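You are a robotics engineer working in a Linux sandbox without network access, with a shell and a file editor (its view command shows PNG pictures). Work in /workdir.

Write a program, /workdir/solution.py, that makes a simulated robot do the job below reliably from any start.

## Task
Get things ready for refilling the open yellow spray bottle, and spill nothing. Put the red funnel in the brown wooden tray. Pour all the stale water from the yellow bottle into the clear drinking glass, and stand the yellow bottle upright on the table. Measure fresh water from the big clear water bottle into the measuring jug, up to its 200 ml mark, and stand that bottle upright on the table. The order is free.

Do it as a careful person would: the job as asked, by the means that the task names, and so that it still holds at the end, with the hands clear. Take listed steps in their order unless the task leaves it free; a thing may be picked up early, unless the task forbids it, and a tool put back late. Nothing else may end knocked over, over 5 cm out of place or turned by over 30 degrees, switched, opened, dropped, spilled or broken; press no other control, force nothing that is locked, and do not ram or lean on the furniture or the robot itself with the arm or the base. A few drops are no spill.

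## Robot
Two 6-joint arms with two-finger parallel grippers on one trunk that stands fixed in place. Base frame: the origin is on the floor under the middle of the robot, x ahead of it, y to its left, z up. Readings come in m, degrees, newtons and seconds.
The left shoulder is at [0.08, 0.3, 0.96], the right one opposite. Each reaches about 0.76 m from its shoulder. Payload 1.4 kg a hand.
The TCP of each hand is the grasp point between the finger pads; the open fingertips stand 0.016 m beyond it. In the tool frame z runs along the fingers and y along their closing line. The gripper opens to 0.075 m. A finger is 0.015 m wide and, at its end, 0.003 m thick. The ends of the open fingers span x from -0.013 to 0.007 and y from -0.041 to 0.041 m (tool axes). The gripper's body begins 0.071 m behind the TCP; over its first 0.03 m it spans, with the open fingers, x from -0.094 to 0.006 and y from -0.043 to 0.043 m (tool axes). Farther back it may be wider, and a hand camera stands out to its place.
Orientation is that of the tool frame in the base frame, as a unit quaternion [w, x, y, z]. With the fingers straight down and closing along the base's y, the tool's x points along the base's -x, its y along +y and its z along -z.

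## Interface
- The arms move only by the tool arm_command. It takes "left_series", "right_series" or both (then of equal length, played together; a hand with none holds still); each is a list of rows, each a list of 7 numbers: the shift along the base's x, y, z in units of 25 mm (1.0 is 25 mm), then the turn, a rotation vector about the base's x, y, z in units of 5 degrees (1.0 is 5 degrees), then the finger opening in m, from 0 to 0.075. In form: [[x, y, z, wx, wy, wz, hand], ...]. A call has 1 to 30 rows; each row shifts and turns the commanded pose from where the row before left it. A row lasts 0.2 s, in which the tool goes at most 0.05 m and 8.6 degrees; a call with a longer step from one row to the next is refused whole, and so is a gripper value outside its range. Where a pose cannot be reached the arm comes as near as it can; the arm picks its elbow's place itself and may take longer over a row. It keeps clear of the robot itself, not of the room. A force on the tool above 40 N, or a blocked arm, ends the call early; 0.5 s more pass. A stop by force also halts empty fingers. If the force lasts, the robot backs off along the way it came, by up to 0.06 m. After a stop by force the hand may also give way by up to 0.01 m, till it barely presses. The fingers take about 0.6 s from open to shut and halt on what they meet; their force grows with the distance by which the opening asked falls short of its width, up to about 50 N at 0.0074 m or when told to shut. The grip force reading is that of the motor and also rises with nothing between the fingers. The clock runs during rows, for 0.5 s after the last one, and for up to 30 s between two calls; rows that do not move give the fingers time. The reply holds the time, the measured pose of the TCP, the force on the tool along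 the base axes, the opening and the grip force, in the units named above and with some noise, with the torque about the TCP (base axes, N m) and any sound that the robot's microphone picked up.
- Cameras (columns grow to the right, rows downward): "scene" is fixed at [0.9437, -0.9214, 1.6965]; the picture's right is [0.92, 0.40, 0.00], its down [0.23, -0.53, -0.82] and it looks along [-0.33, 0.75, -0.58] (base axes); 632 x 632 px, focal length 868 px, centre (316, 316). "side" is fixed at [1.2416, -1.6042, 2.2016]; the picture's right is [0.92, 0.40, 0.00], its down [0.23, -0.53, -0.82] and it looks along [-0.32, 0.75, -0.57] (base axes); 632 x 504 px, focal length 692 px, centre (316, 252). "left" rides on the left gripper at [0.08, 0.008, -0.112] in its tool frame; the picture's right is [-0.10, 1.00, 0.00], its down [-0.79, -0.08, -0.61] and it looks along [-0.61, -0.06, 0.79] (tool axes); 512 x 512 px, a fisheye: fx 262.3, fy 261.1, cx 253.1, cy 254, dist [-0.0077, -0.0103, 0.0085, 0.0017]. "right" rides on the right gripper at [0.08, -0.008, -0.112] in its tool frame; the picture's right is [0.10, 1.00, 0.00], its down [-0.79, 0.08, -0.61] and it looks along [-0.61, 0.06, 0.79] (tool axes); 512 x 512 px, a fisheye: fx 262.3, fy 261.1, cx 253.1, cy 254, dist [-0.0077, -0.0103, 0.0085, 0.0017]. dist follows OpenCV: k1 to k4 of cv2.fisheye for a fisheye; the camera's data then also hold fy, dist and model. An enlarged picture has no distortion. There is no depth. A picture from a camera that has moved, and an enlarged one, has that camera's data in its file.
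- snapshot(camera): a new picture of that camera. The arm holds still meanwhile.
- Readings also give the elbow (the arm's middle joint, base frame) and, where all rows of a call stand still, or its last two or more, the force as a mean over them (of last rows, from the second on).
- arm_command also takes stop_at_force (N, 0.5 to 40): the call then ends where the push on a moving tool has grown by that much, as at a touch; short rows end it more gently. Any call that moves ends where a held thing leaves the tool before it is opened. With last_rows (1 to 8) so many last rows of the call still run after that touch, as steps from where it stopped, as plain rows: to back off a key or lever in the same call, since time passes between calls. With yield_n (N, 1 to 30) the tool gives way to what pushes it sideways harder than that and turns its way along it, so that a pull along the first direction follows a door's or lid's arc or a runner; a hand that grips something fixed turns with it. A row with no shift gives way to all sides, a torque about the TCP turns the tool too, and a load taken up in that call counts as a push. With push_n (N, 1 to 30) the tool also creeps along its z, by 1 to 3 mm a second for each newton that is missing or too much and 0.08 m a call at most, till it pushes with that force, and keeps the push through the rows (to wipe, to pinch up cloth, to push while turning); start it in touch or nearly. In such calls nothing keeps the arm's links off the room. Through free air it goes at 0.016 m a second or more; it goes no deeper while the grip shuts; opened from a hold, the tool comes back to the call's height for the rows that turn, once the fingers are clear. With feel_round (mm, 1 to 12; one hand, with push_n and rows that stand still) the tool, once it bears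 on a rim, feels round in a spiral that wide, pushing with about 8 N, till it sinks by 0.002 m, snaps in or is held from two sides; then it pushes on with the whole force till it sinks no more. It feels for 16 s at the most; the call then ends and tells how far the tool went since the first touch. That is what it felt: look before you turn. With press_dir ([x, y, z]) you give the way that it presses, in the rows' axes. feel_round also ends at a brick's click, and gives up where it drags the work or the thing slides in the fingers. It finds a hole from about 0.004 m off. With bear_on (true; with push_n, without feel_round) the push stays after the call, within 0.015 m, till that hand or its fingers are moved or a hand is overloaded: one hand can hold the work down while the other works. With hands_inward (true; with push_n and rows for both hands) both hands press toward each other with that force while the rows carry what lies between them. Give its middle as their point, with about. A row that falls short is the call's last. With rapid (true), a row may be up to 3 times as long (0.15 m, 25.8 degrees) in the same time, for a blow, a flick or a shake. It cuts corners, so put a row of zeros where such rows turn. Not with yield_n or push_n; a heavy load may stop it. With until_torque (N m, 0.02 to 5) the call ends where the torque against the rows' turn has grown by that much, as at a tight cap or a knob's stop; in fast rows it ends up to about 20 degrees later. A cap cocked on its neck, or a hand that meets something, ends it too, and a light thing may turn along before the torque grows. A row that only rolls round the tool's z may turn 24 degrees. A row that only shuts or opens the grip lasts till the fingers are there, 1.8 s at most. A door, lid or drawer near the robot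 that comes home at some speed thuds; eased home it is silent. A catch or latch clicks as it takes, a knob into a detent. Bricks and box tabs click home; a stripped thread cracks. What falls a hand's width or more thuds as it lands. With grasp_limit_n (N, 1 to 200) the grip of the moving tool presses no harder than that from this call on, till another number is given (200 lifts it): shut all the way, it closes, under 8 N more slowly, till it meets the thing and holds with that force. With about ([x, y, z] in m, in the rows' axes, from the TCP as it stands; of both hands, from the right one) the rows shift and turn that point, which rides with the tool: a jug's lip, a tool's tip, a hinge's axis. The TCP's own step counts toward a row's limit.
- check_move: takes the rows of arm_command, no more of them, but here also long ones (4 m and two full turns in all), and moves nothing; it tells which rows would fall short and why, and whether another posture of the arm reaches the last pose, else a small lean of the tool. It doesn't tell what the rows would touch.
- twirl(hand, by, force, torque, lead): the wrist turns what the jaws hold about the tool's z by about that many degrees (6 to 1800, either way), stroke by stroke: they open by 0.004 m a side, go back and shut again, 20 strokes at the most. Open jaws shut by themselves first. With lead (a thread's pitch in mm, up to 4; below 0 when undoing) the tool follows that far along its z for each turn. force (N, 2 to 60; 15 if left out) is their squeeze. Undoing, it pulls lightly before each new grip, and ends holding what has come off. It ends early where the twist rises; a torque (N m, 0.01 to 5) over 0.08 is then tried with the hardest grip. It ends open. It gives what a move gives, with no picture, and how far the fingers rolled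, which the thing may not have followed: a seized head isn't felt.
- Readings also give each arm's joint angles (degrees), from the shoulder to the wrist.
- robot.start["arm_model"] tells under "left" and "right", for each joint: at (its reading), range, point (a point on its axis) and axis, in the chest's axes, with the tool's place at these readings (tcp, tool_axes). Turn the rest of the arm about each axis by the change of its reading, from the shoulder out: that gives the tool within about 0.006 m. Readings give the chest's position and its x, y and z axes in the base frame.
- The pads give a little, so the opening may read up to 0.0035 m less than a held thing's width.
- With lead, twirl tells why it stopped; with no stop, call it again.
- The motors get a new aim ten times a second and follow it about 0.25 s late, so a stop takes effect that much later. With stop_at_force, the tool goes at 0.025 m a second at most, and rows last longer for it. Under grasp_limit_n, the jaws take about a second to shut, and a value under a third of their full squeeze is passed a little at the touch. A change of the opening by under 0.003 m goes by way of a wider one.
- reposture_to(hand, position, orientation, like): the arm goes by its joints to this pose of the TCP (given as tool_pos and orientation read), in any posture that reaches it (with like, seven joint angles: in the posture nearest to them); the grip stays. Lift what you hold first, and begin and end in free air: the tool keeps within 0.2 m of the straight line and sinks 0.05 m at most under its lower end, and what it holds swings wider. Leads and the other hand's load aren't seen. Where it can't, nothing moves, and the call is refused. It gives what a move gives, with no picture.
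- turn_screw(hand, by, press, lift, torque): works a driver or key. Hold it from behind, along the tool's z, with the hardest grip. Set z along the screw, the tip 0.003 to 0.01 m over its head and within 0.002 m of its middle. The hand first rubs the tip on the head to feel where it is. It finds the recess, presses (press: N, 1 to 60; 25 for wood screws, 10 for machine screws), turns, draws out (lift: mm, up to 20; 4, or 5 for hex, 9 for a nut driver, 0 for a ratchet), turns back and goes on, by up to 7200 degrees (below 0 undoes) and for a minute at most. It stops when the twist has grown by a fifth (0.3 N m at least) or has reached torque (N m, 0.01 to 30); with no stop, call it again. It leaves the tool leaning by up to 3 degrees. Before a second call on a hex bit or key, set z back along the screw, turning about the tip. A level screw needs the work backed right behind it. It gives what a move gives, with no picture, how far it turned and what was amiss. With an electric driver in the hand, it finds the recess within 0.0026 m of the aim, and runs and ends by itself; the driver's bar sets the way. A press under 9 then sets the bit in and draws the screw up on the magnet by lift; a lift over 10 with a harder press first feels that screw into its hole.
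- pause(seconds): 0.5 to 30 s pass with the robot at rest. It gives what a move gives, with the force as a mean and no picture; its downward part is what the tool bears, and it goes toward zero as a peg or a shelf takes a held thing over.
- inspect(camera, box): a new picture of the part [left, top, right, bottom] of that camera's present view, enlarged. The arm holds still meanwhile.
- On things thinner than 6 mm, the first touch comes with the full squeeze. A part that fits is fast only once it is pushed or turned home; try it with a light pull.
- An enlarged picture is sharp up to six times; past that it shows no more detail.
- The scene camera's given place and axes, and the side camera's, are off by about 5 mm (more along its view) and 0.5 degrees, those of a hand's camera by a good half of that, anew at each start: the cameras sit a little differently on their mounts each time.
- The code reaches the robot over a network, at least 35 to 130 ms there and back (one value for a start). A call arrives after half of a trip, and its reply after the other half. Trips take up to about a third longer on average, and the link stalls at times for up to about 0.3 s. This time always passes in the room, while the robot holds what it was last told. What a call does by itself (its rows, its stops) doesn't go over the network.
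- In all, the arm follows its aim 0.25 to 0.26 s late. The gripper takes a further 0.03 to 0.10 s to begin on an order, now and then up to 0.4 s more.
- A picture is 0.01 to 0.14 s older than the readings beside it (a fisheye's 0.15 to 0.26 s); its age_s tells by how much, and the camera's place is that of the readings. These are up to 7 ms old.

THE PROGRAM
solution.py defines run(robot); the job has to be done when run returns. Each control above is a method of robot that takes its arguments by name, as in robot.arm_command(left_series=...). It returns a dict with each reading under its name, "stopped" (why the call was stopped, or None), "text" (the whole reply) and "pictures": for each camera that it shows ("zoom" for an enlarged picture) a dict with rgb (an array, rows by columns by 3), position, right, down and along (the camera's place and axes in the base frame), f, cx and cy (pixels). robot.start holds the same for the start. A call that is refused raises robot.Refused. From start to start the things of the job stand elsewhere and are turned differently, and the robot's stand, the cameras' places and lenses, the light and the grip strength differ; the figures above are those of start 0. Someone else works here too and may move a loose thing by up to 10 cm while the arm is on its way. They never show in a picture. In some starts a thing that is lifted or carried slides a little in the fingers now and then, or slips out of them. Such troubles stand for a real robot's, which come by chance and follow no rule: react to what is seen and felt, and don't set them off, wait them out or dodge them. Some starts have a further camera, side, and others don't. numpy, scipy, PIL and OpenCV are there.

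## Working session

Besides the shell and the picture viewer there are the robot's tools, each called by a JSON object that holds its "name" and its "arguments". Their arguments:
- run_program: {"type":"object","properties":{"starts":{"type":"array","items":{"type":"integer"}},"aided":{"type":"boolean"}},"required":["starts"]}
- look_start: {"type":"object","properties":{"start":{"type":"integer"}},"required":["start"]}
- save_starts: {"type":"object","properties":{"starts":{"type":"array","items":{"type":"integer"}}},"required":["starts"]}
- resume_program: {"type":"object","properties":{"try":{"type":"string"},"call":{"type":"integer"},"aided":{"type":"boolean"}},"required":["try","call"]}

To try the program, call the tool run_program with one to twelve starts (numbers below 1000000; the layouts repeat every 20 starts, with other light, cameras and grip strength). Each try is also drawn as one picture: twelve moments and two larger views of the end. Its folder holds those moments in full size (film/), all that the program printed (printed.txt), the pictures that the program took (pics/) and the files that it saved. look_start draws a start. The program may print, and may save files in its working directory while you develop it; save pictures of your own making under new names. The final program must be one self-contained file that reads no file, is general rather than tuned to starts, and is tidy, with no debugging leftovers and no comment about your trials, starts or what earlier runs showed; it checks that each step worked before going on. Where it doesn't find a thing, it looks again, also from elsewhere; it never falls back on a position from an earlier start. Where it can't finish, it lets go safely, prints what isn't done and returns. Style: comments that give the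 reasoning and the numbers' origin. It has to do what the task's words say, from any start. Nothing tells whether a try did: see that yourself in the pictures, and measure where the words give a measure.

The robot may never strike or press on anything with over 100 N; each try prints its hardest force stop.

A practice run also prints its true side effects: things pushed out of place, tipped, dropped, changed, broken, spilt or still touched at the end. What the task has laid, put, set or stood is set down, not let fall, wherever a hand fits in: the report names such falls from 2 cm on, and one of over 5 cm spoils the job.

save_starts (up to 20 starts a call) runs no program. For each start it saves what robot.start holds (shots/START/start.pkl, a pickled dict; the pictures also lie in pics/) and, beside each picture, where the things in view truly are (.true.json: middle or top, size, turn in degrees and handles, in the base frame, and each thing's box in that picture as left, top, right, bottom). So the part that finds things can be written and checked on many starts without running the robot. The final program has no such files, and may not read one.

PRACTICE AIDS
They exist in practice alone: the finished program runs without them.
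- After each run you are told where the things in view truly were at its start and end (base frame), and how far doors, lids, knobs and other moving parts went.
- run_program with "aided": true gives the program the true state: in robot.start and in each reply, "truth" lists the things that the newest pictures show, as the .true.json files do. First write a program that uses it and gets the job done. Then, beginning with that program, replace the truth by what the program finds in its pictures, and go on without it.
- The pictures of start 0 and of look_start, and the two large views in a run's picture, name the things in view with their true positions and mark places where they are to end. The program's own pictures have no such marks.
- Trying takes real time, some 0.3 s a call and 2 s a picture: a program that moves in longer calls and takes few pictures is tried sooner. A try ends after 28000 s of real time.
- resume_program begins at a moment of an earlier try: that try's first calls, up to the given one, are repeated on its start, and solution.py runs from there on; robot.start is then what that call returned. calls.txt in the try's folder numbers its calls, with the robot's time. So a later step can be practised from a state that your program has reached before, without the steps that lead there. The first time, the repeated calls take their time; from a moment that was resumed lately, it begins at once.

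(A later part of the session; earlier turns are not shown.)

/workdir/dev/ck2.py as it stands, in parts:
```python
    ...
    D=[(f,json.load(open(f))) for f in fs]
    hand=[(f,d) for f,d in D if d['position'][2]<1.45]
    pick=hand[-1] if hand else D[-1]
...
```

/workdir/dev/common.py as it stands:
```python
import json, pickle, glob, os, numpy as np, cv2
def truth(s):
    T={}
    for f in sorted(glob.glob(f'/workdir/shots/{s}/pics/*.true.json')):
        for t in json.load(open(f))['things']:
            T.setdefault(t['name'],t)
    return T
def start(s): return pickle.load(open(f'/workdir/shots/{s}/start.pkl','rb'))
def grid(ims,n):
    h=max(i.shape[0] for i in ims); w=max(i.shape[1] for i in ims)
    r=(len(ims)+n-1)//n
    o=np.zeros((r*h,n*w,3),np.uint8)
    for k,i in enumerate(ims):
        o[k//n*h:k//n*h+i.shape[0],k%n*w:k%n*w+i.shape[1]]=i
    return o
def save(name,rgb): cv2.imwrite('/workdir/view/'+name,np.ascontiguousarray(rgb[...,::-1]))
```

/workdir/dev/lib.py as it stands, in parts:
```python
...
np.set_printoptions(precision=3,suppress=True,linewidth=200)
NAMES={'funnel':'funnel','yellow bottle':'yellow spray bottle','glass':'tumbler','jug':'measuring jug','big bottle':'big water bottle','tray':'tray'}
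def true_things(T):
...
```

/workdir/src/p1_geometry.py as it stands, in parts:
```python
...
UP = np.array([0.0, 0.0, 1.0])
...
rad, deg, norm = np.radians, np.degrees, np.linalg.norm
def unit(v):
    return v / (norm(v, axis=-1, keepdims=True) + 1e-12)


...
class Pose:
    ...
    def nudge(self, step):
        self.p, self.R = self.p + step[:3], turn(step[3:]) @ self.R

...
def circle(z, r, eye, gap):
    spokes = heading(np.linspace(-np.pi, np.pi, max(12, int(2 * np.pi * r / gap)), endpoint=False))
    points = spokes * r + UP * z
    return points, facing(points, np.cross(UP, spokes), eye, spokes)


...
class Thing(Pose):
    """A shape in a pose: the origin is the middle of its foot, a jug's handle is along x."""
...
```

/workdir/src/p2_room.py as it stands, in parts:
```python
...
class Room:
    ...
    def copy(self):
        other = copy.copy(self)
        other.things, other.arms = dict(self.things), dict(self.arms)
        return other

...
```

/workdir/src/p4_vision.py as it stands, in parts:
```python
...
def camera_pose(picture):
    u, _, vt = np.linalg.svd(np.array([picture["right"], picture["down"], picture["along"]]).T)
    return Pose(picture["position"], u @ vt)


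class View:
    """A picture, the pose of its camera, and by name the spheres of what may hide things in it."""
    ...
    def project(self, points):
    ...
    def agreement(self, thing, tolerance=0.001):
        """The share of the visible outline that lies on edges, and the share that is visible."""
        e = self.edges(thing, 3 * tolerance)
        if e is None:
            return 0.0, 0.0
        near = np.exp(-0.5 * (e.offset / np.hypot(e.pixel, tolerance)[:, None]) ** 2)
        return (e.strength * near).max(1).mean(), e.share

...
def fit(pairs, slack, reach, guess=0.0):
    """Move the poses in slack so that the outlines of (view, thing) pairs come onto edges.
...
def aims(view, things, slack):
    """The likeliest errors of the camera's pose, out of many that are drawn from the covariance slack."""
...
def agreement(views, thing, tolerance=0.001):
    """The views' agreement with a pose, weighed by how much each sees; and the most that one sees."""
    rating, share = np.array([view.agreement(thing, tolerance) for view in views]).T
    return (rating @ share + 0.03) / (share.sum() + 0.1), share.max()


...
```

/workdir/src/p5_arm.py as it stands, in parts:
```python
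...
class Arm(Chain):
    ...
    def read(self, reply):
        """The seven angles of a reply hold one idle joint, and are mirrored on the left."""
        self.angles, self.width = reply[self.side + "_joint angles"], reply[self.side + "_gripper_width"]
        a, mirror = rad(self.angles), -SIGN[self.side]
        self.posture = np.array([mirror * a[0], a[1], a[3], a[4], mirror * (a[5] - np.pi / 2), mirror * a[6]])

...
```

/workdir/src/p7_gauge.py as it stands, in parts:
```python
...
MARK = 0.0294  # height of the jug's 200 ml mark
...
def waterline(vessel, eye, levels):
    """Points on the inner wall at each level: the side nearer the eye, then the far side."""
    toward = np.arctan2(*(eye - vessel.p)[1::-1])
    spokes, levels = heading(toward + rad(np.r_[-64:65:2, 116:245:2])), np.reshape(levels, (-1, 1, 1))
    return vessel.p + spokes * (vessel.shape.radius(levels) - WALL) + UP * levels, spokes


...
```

```bash
cd /workdir; export OMP_NUM_THREADS=1; grep -n "def true_things" -A16 dev/lib.py; cat > dev/ck3.py <<'EOF'
from lib import *
from common import *
import sys,json,glob
from PIL import Image
JUG={144:(.519,.026,-101),145:(.53,-.035,-90),146:(.523,.069,-78),147:(.527,.033,-93),148:(.524,.016,89),149:(.611,.067,-45),150:(.49,.066,-15),151:(.53,.015,-90),155:(.458,.073,179),156:(.465,-.002,-109)}
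def load(f):
    d=json.load(open(f)); d['rgb']=np.array(Image.open(f[:-5]+'.png').convert('RGB')); return d
def ray(d,size):
    c=camera_pose(d); return unit(c.R@np.r_[(size/2-np.r_[d['cx'],d['cy']])/d['f'],1])
ims=[]
for n in map(int,sys.argv[1:]):
    T=truth(n%20); t=T['measuring jug']; x,y,a=JUG[n]; t['middle']=[x,y,t['middle'][2]]
    for k in t:
        if 'turn' in k: t[k]=a
    j=true_things(T)['jug']; jug=Thing('jug',j.p,j.R); mid=jug.p+UP*.45*jug.shape.height
    fs=sorted(glob.glob(f'/workdir/runs/036_start{n}/pics/*_zoom.json'),key=lambda f:-int(os.path.basename(f).split('_')[0]))
    for f in fs:
        d=json.load(open(f))
        if d['position'][2]>1.45: continue
        d=load(f); size=np.array(d['rgb'].shape[1::-1]); r=ray(d,size); w=unit(mid-d['position'])
        if r@w>np.cos(rad(9)): break
    best=None
    for roll in rad([0,-3,3,-6,6]):
        cam=camera_pose(d); cam.nudge(np.r_[0,0,0,np.cross(r,w)+roll*w]); v=View('z',d,cam,{})
        slack=np.diag(np.square([.008]*3+[.02]*3))
        for g in [0.0,aims(v,[jug],slack)[0]]:
            c=copy.copy(cam); u=View('z',d,c,{}); fit([(u,jug)],{c:slack},.008,g); fit([(u,jug)],{c:slack},.003)
            s=u.agreement(jug)[0]
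            if best is None or s>best[0]: best=s,u
    s,v=best
    eye=v.camera.p; c=jug.p+UP*.03; z=unit(c-eye); X=unit(np.cross(z,UP)); Y=np.cross(z,X)
    gx,gy=np.meshgrid(np.linspace(-.062,.062,620),np.linspace(-.04,.058,490))
    u=v.project(c+gx[...,None]*X+gy[...,None]*Y).astype(np.float32)
    im=cv2.GaussianBlur(cv2.remap(v.lens['rgb'],u[...,0],u[...,1],cv2.INTER_CUBIC).astype(np.float32),(0,0),1.2)
    core=im[120:400,130:490]; ok=core[...,0]-core[...,1]<20
    lo,hi=np.percentile(core[ok],(1,99.5),axis=0); im=np.clip((im-lo)/(hi-lo)*200+30,0,255).astype(np.uint8).copy()
    P=waterline(jug,eye,MARK)[0][0][[0,12,24,40,52,64,75,97,119]]; e=P-eye; e=e/(e@z)[:,None]*norm(c-eye)
    for p,q in zip(e@X,e@Y): cv2.circle(im,(int((p+.062)/.124*619),int((q+.04)/.098*489)),3,(0,255,0),-1)
    cv2.putText(im,'%d #%s fit %.2f'%(n,os.path.basename(f)[:3],s),(4,20),0,.7,(255,0,255),2); ims.append(im)
save('a.png',grid(ims,3))
EOF
cd dev; timeout 250 python ck3.py 144 145 146 147 148 149
```

```text
7:def true_things(T):
8-    if isinstance(T,list): T={t['name']:t for t in T}
9-    o={}
10-    for k,n in NAMES.items():
11-        if n in T:
12-            t=T[n]; c=np.array(t.get('centre',t.get('top'))); R=about(2,np.radians(t['yaw']))
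13-            z=t.get('foot_top_z',[.75])[0]
14-            o[k]=Thing(k,np.array([c[0],c[1],z])-R[:,0]*{'jug':.0135,'funnel':.0055}.get(k,0),R)
15-    return o
16-def true_room(T):
17-    if isinstance(T,list): T={t['name']:t for t in T}
18-    room=Room(); room.things=true_things(T); t=room.things['tray']; n=t.R[:,1]*np.sign(t.R[0,1]); room.wall=(n,n@t.p+.19)
19-    X,Y=np.meshgrid((np.arange(MAP_SIZE[0])+.5)*CELL+MAP_CORNER[0],(np.arange(MAP_SIZE[1])+.5)*CELL+MAP_CORNER[1],indexing='ij')
20-    for k,r in (('sponge',.055),('teaspoon',.05),('hand mirror',.08)):
21-        if k in T: c=T[k].get('centre',T[k].get('top')); room.open_table=np.minimum(room.open_table,np.maximum(np.hypot(X-c[0],Y-c[1])-r,0)).astype(np.float32)
22-    return room
23-def read_joints(r,side):Traceback (most recent call last):
  File "/workdir/dev/ck3.py", line 12, in <module>
    T=truth(n%20); t=T['measuring jug']; x,y,a=JUG[n]; t['middle']=[x,y,t['middle'][2]]
                                                                        ~^^^^^^^^^^
KeyError: 'middle'
```

View /workdir/view/a.png

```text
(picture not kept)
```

```bash
cd /workdir/dev; export OMP_NUM_THREADS=1; python - <<'EOF'
s=open('ck3.py').read()
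s=s.replace("t['middle']=[x,y,t['middle'][2]]","t['centre']=[x,y,.822]; t['yaw']=a")
s=s.replace("    for k in t:\n        if 'turn' in k: t[k]=a\n","")
s=s.replace("import sys,json,glob","import sys,json,glob,copy")
s=s.replace("save('a.png'","save('j%s.png'%sys.argv[1]")
open('ck3.py','w').write(s)
EOF
(timeout 250 python ck3.py 144 145 146 147 148 149 &  timeout 250 python ck3.py 150 151 155 156; wait); ls -la ../view/j*.png
```

```text
-rw-r--r-- 1 agent agent 2628609 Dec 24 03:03 ../view/j144.png
-rw-r--r-- 1 agent agent 1751801 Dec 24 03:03 ../view/j150.png
```

View /workdir/view/j144.png

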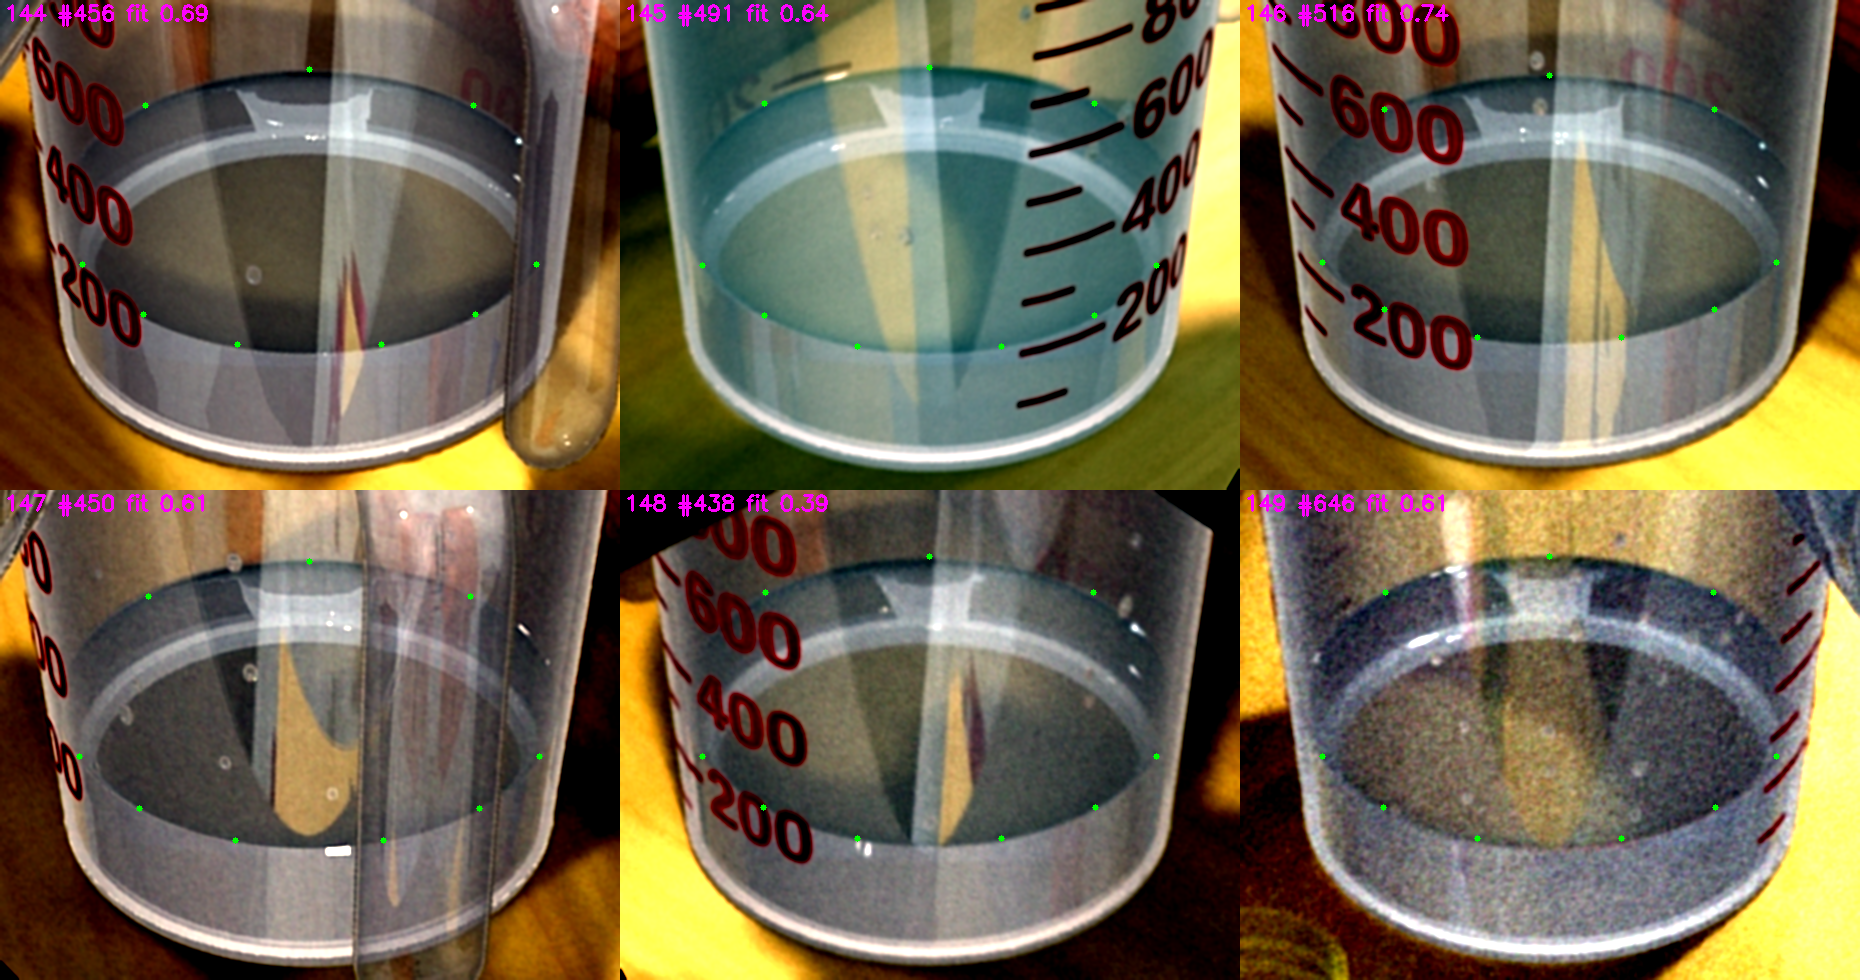

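View /workdir/view/j150.png

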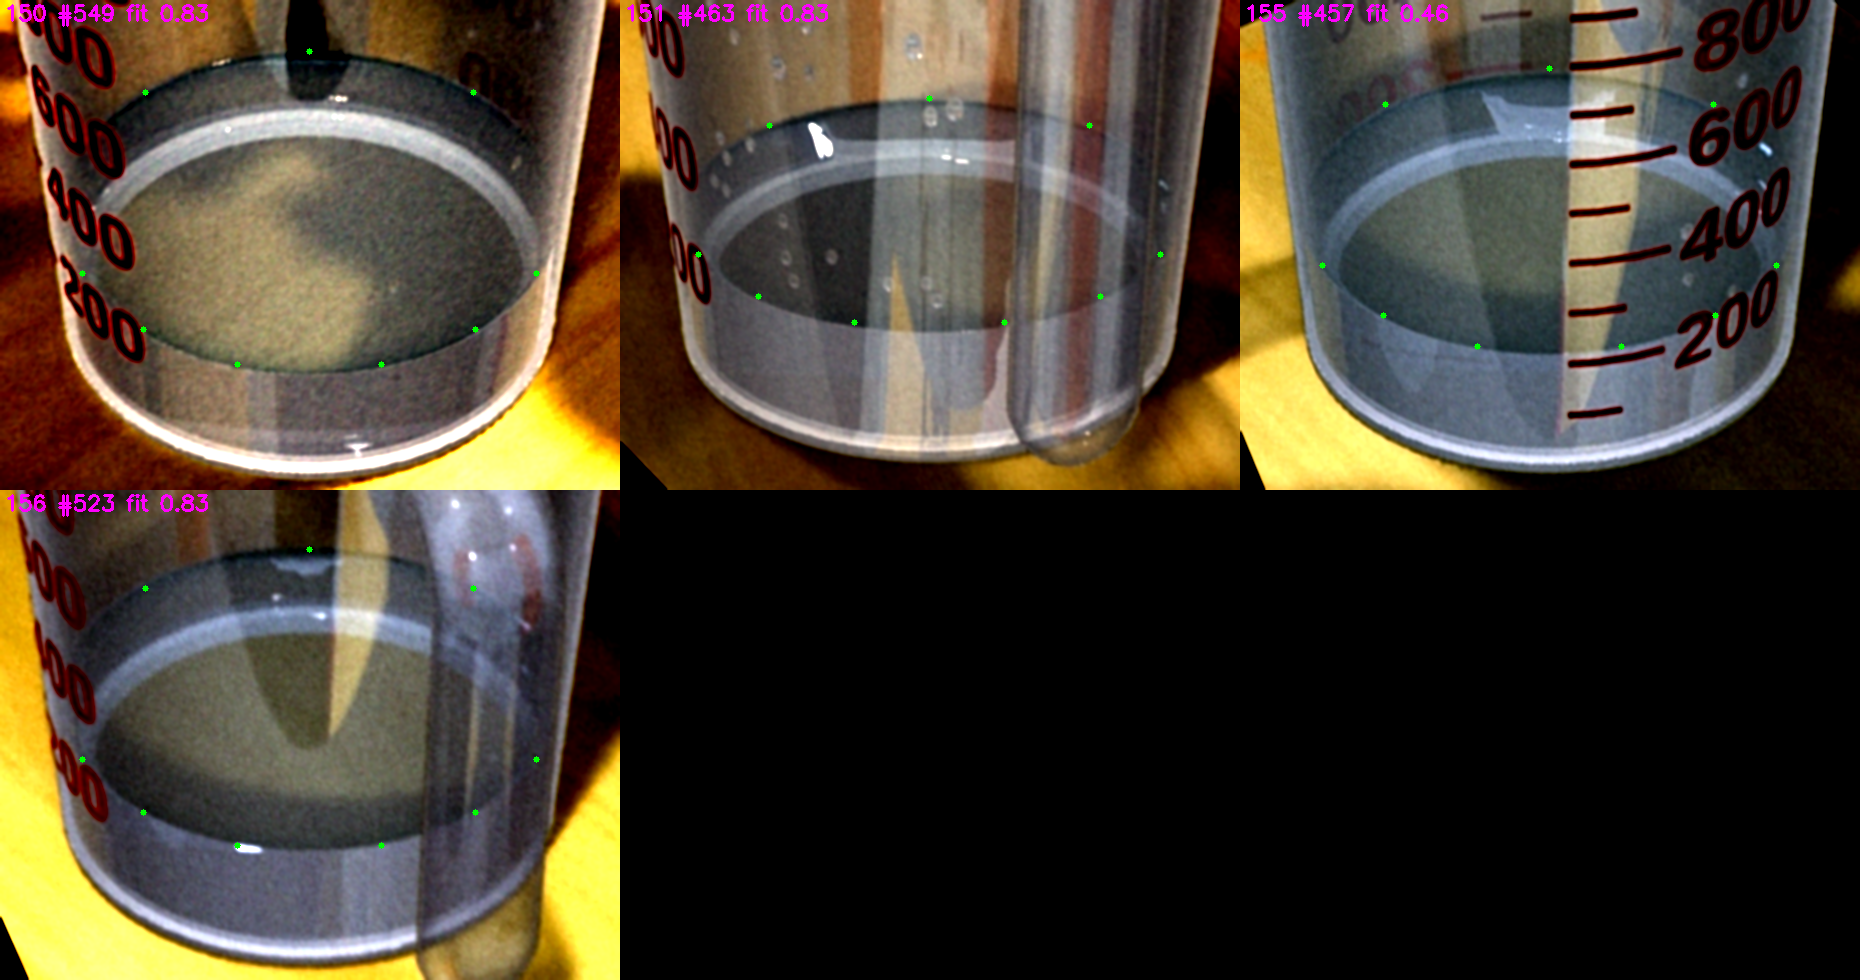

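View /workdir/runs/036_start156/film.png

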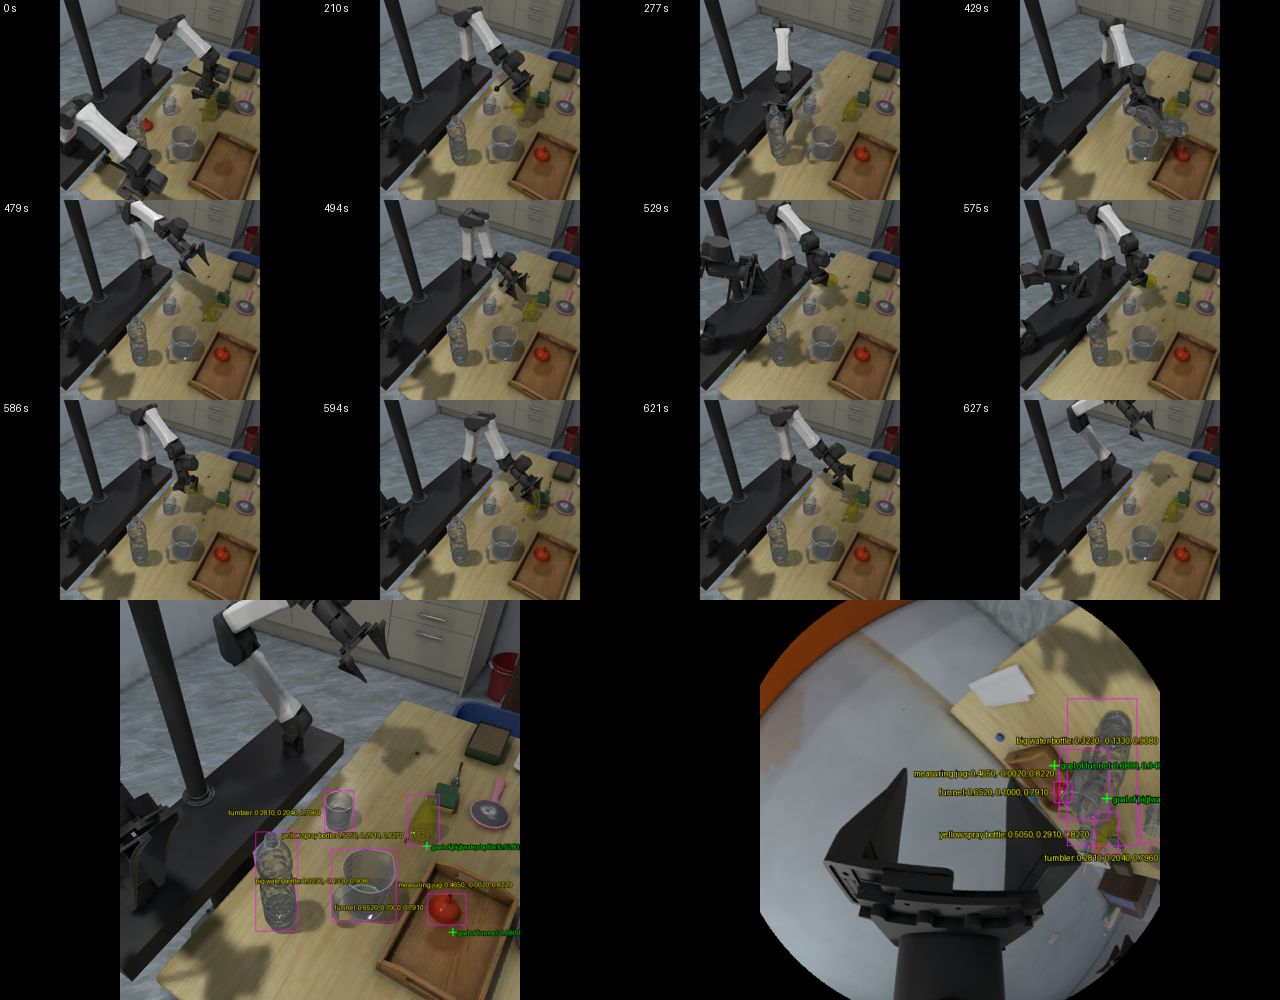

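View /workdir/runs/036_start149/film.png

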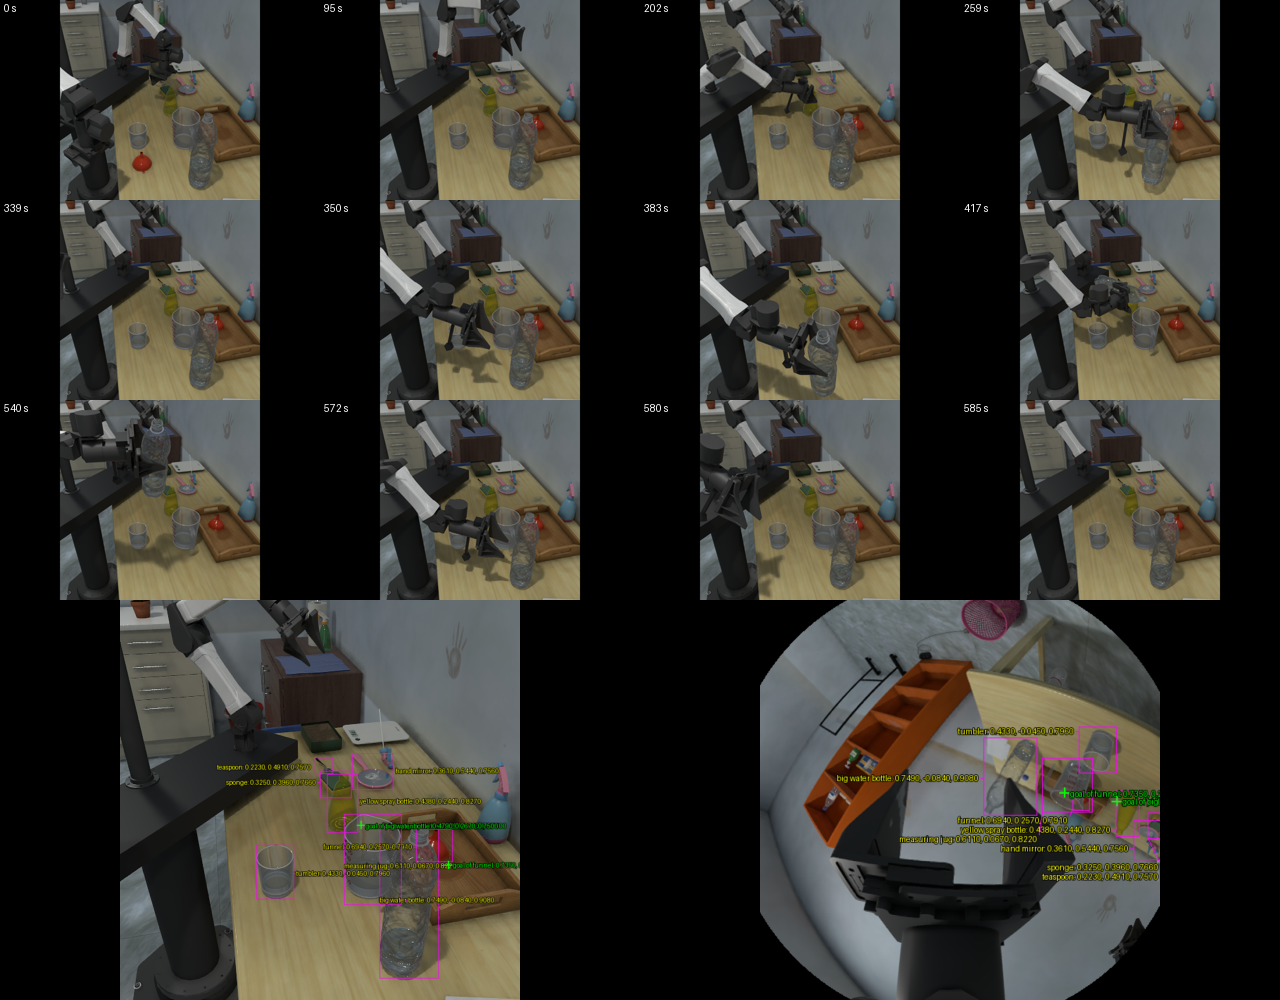

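```bash
cd /workdir/dev; export OMP_NUM_THREADS=1; cat > ck4.py <<'EOF'
from lib import *
from common import *
import sys,json,glob,copy
from PIL import Image
G={144:(.393,.239),145:(.394,.167),146:(.327,.202),147:(.307,.217),148:(.397,.153),149:(.433,-.045),150:(.284,.194),151:(.379,.177),155:(.297,.147),156:(.281,.204)}
def load(f):
    d=json.load(open(f)); d['rgb']=np.array(Image.open(f[:-5]+'.png').convert('RGB')); return d
def ray(d,size):
    c=camera_pose(d); return unit(c.R@np.r_[(size/2-np.r_[d['cx'],d['cy']])/d['f'],1])
ims=[]
for n in G:
    g=Thing('glass',np.r_[G[n],.75]); mid=g.p+UP*.45*g.shape.height
    fs=sorted(glob.glob(f'/workdir/runs/036_start{n}/pics/*_zoom.json'),key=lambda f:-int(os.path.basename(f).split('_')[0]))
    pick=None
    for hand in (True,False):
        for f in fs:
            d=json.load(open(f))
            if (d['position'][2]>1.45)==hand: continue
            d=load(f); size=np.array(d['rgb'].shape[1::-1]); r=ray(d,size); w=unit(mid-d['position'])
            if r@w>np.cos(rad(8 if hand else 1.5)): pick=f; break
        if pick: break
    best=None
    for roll in rad([0,-4,4]):
        cam=camera_pose(d); cam.nudge(np.r_[0,0,0,np.cross(r,w)+roll*w]); slack=np.diag(np.square([.008]*3+[.02]*3))
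        u=View('z',d,cam,{}); fit([(u,g)],{cam:slack},.008); fit([(u,g)],{cam:slack},.003); s=u.agreement(g)[0]
        if best is None or s>best[0]: best=s,u
    s,v=best
    eye=v.camera.p; c=mid; z=unit(c-eye); X=unit(np.cross(z,UP)); Y=np.cross(z,X)
    gx,gy=np.meshgrid(np.linspace(-.055,.055,360),np.linspace(-.075,.065,460))
    u=v.project(c+gx[...,None]*X+gy[...,None]*Y).astype(np.float32)
    im=cv2.GaussianBlur(cv2.remap(v.lens['rgb'],u[...,0],u[...,1],cv2.INTER_CUBIC).astype(np.float32),(0,0),.8)
    lo,hi=np.percentile(im[150:400,80:280],(1,99.5)); im=np.clip((im-lo)/(hi-lo)*200+30,0,255).astype(np.uint8).copy()
    cv2.putText(im,'%d #%s fit %.2f'%(n,os.path.basename(f)[:3],s),(4,20),0,.7,(255,0,255),2); ims.append(im)
save('g.png',grid(ims,5))
EOF
timeout 250 python ck4.py; grep -n "not seen to come to rest" -B32 -A6 ../solution.py
```

```text
1782-
1783-        self.inspect_load(arm)
1784-        pouring = [body(arm, q, arm.width, arm.load) for q in way.q]
1785-        self.go(watcher, *watch_posts(self.room, watcher, vessel, pouring)[:4])
1786-        try:
1787-            for tilt in np.linspace(pour.tilts[0], BRINK - rad(3), 4):
1788-                arm.step(lean(tilt), 0.4)
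1789-            views = [view for view in self.inspect_load(arm) if view.name != arm.side]
1790-            if not confirmed(views + self.eyes.close_ups(views, vessel), vessel) and belief(views, vessel)[0] < LIKELY:
1791-                raise Trouble(f"the {vessel.name} can't be seen under the bottle")
1792-            arm.settle(lean(BRINK - rad(2)), 0.003)
1793-            gauge = Gauge(self.eyes, views, vessel, pouring[-2], name not in self.wetted)
1794-            self.wetted.add(name)
1795-            (self.empty if name == "yellow bottle" else self.measure)(arm, lean, gauge)
1796-            self.poured.add(name)
1797-            arm.weight -= pour.water
1798-        finally:
1799-            for tilt in pour.tilts[::-1]:
1800-                if arm.load is not None and tilt < arm.held.tilt() - rad(3):
1801-                    arm.glide(lean(tilt), 0.7)
1802-
1803-    def empty(self, arm, lean, gauge):
1804-        """Tip the bottle slowly till its shoulder slopes down, and wait till the glass fills no more."""
1805-        most = POURS[arm.load.name].tilts[-1]
1806-        for tilt in np.linspace(rad(91), most, 10):
1807-            arm.step(lean(tilt), 0.2)
1808-        level = None
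1809-        for _ in range(4):
1810-            self.robot.pause(seconds=2)
1811-            before, level = level, gauge.read(2)
1812-            if None not in (before, level) and abs(level - before) < 0.001 and arm.held.tilt() > most - rad(6):
1813-                return
1814:        raise Trouble("the water was not seen to come to rest in the glass")
1815-
1816-    def measure(self, arm, lean, gauge):
1817-        """Tip the bottle bit by bit till water shows in the jug, and top that up to the mark."""
1818-        for tilt in np.arange(BRINK, POURS[arm.load.name].tilts[-1], rad(0.4)):
1819-            arm.glide(lean(tilt), 0.5)
1820-            self.robot.pause(seconds=1)  # the first 70 ml don't show, so they get time to run
```

View /workdir/view/g.png

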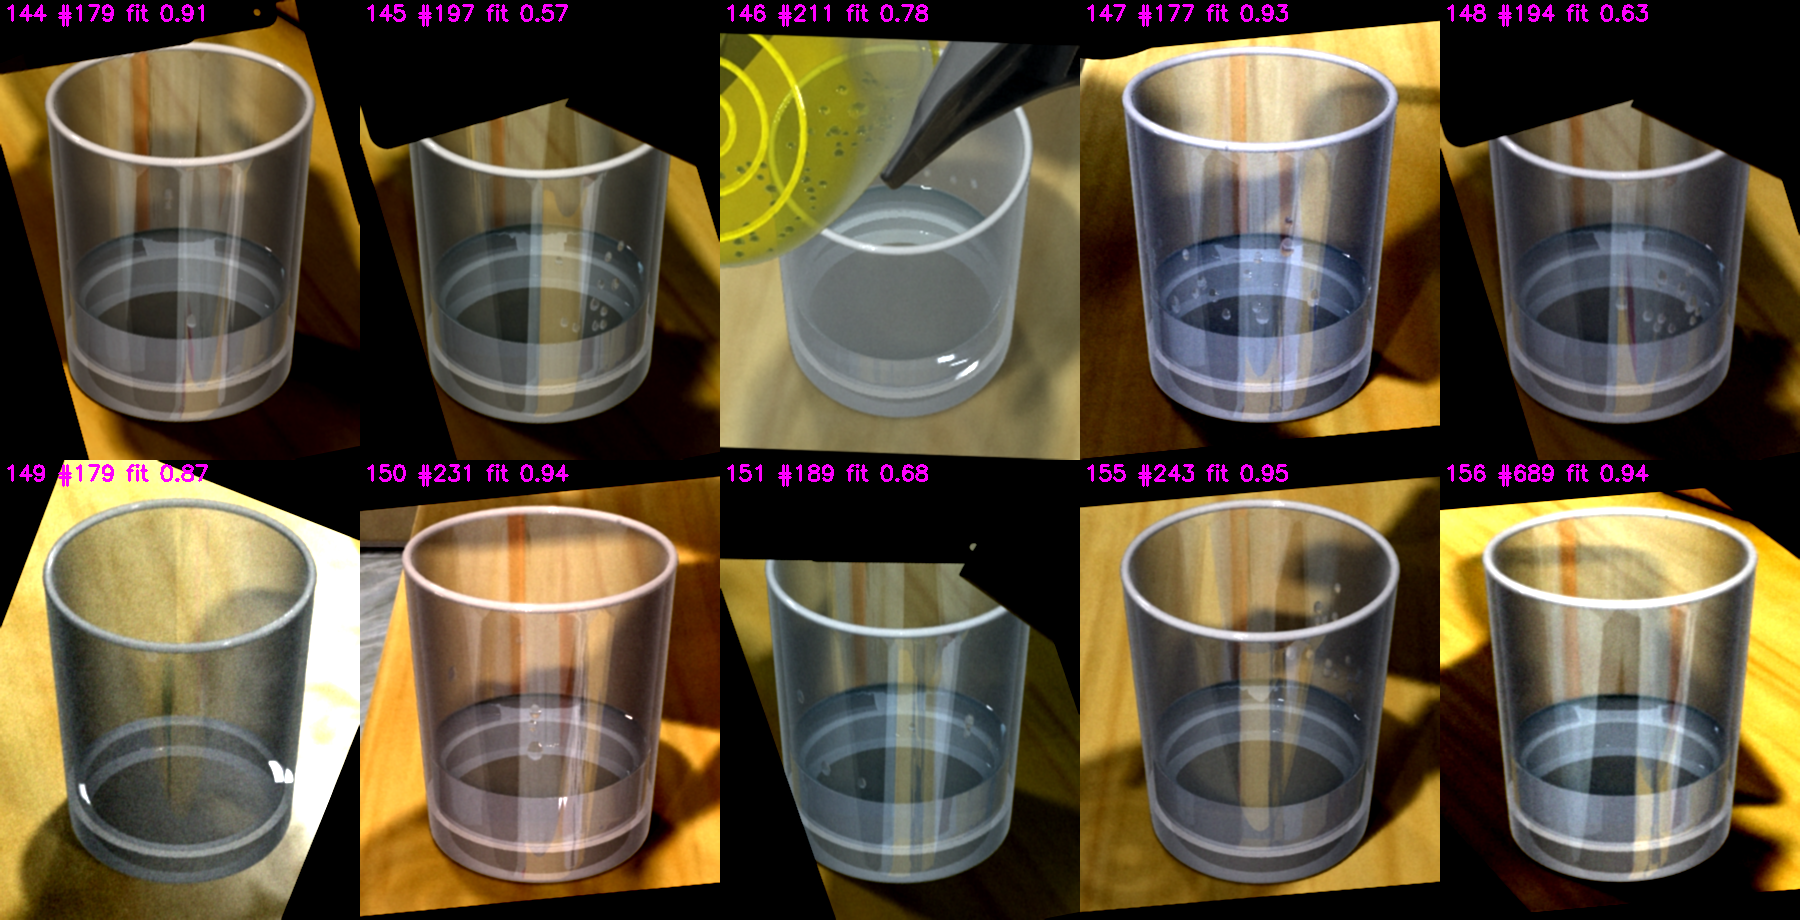

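```bash
cd /workdir/dev; export OMP_NUM_THREADS=1; cat > ck5.py <<'EOF'
from common import *
from PIL import Image
R='/workdir/runs/036_start149'
fs=[f for f in sorted(glob.glob(R+'/pics/*_zoom.png')) if 170<=int(os.path.basename(f)[:3])<=215]
ims=[]
for f in fs[-12:]:
    im=cv2.resize(np.array(Image.open(f).convert('RGB')),(440,440),interpolation=cv2.INTER_CUBIC).astype(float)
    lo,hi=np.percentile(im,(1,99.5)); im=np.clip((im-lo)/(hi-lo)*255,0,255).astype(np.uint8).copy()
    p=json.load(open(f[:-4]+'.json'))['position']; cv2.putText(im,os.path.basename(f)[:3]+' z%.2f'%p[2],(4,20),0,.7,(255,0,255),2); ims.append(im)
save('h.png',grid(ims,4)); print([os.path.basename(f) for f in fs])
EOF
python ck5.py; sed -n 140,185p ../runs/036_start149/calls.txt | tr '\n' ';'
```

```text
['172_zoom.png', '173_zoom.png', '174_zoom.png', '175_zoom.png', '177_zoom.png', '178_zoom.png', '179_zoom.png', '193_zoom.png', '194_zoom.png', '197_zoom.png', '198_zoom.png']
140 132.3 s snapshot;141 134.5 s arm_command;142 134.6 s snapshot;143 138.2 s arm_command;144 138.3 s snapshot;145 138.4 s snapshot;146 138.5 s snapshot;147 138.7 s snapshot;148 138.9 s inspect;149 139.0 s inspect;150 140.5 s arm_command;151 141.5 s arm_command;152 142.9 s arm_command;153 144.3 s arm_command;154 145.8 s arm_command;155 145.9 s snapshot;156 146.0 s snapshot;157 146.2 s snapshot;158 146.3 s snapshot;159 146.4 s inspect;160 146.5 s inspect;161 147.0 s inspect;162 147.1 s inspect;163 148.1 s arm_command;164 148.2 s inspect;165 148.3 s inspect;166 148.4 s inspect;167 150.9 s arm_command;168 152.7 s arm_command;169 154.5 s arm_command;170 156.2 s arm_command;171 157.8 s arm_command;172 159.6 s arm_command;173 161.4 s arm_command;174 163.2 s arm_command;175 165.0 s arm_command;176 167.0 s arm_command;177 169.6 s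 pause;178 169.7 s inspect;179 169.8 s inspect;180 172.4 s pause;181 172.5 s inspect;182 172.6 s inspect;183 174.1 s arm_command;184 175.5 s arm_command;185 176.8 s arm_command;
```

View /workdir/view/h.png

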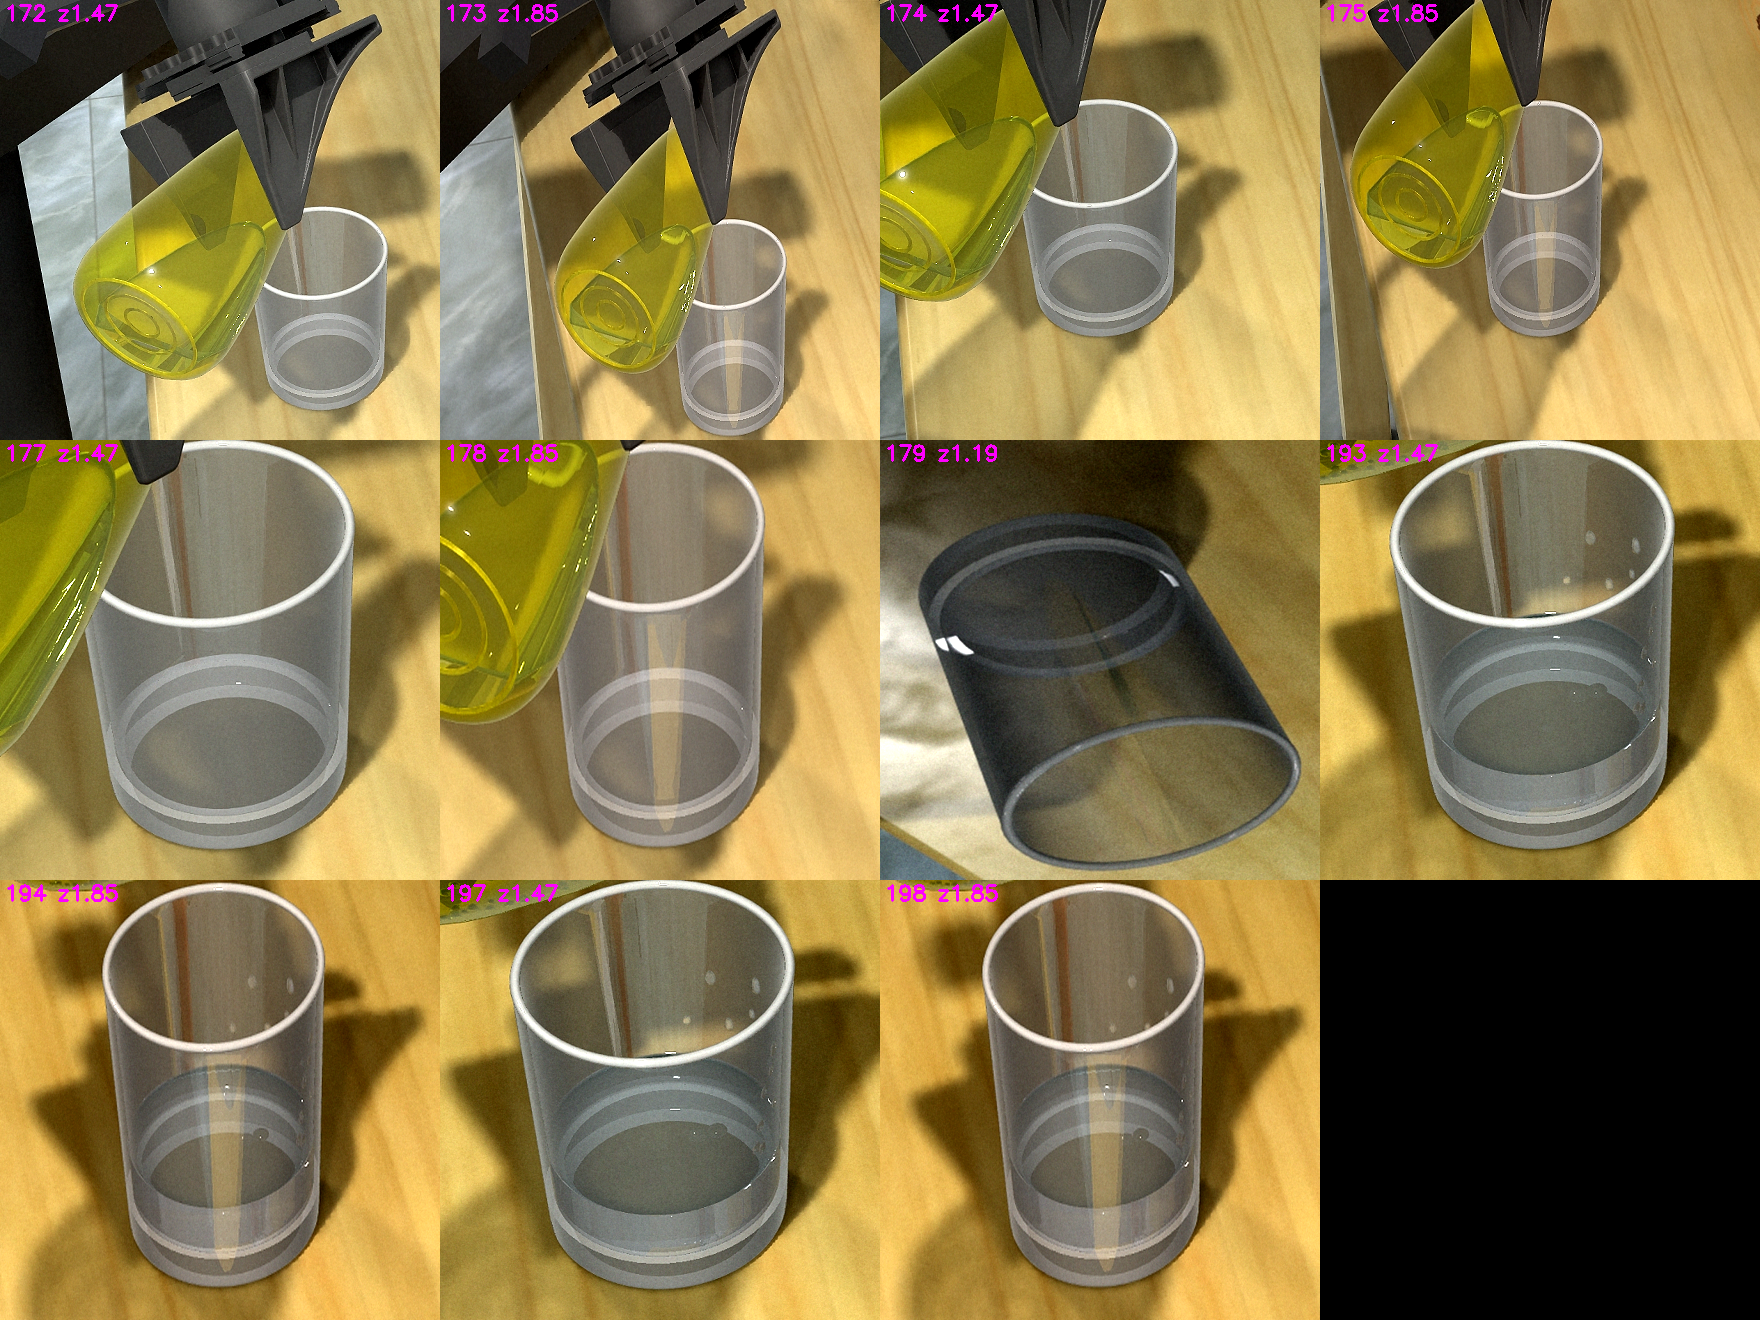

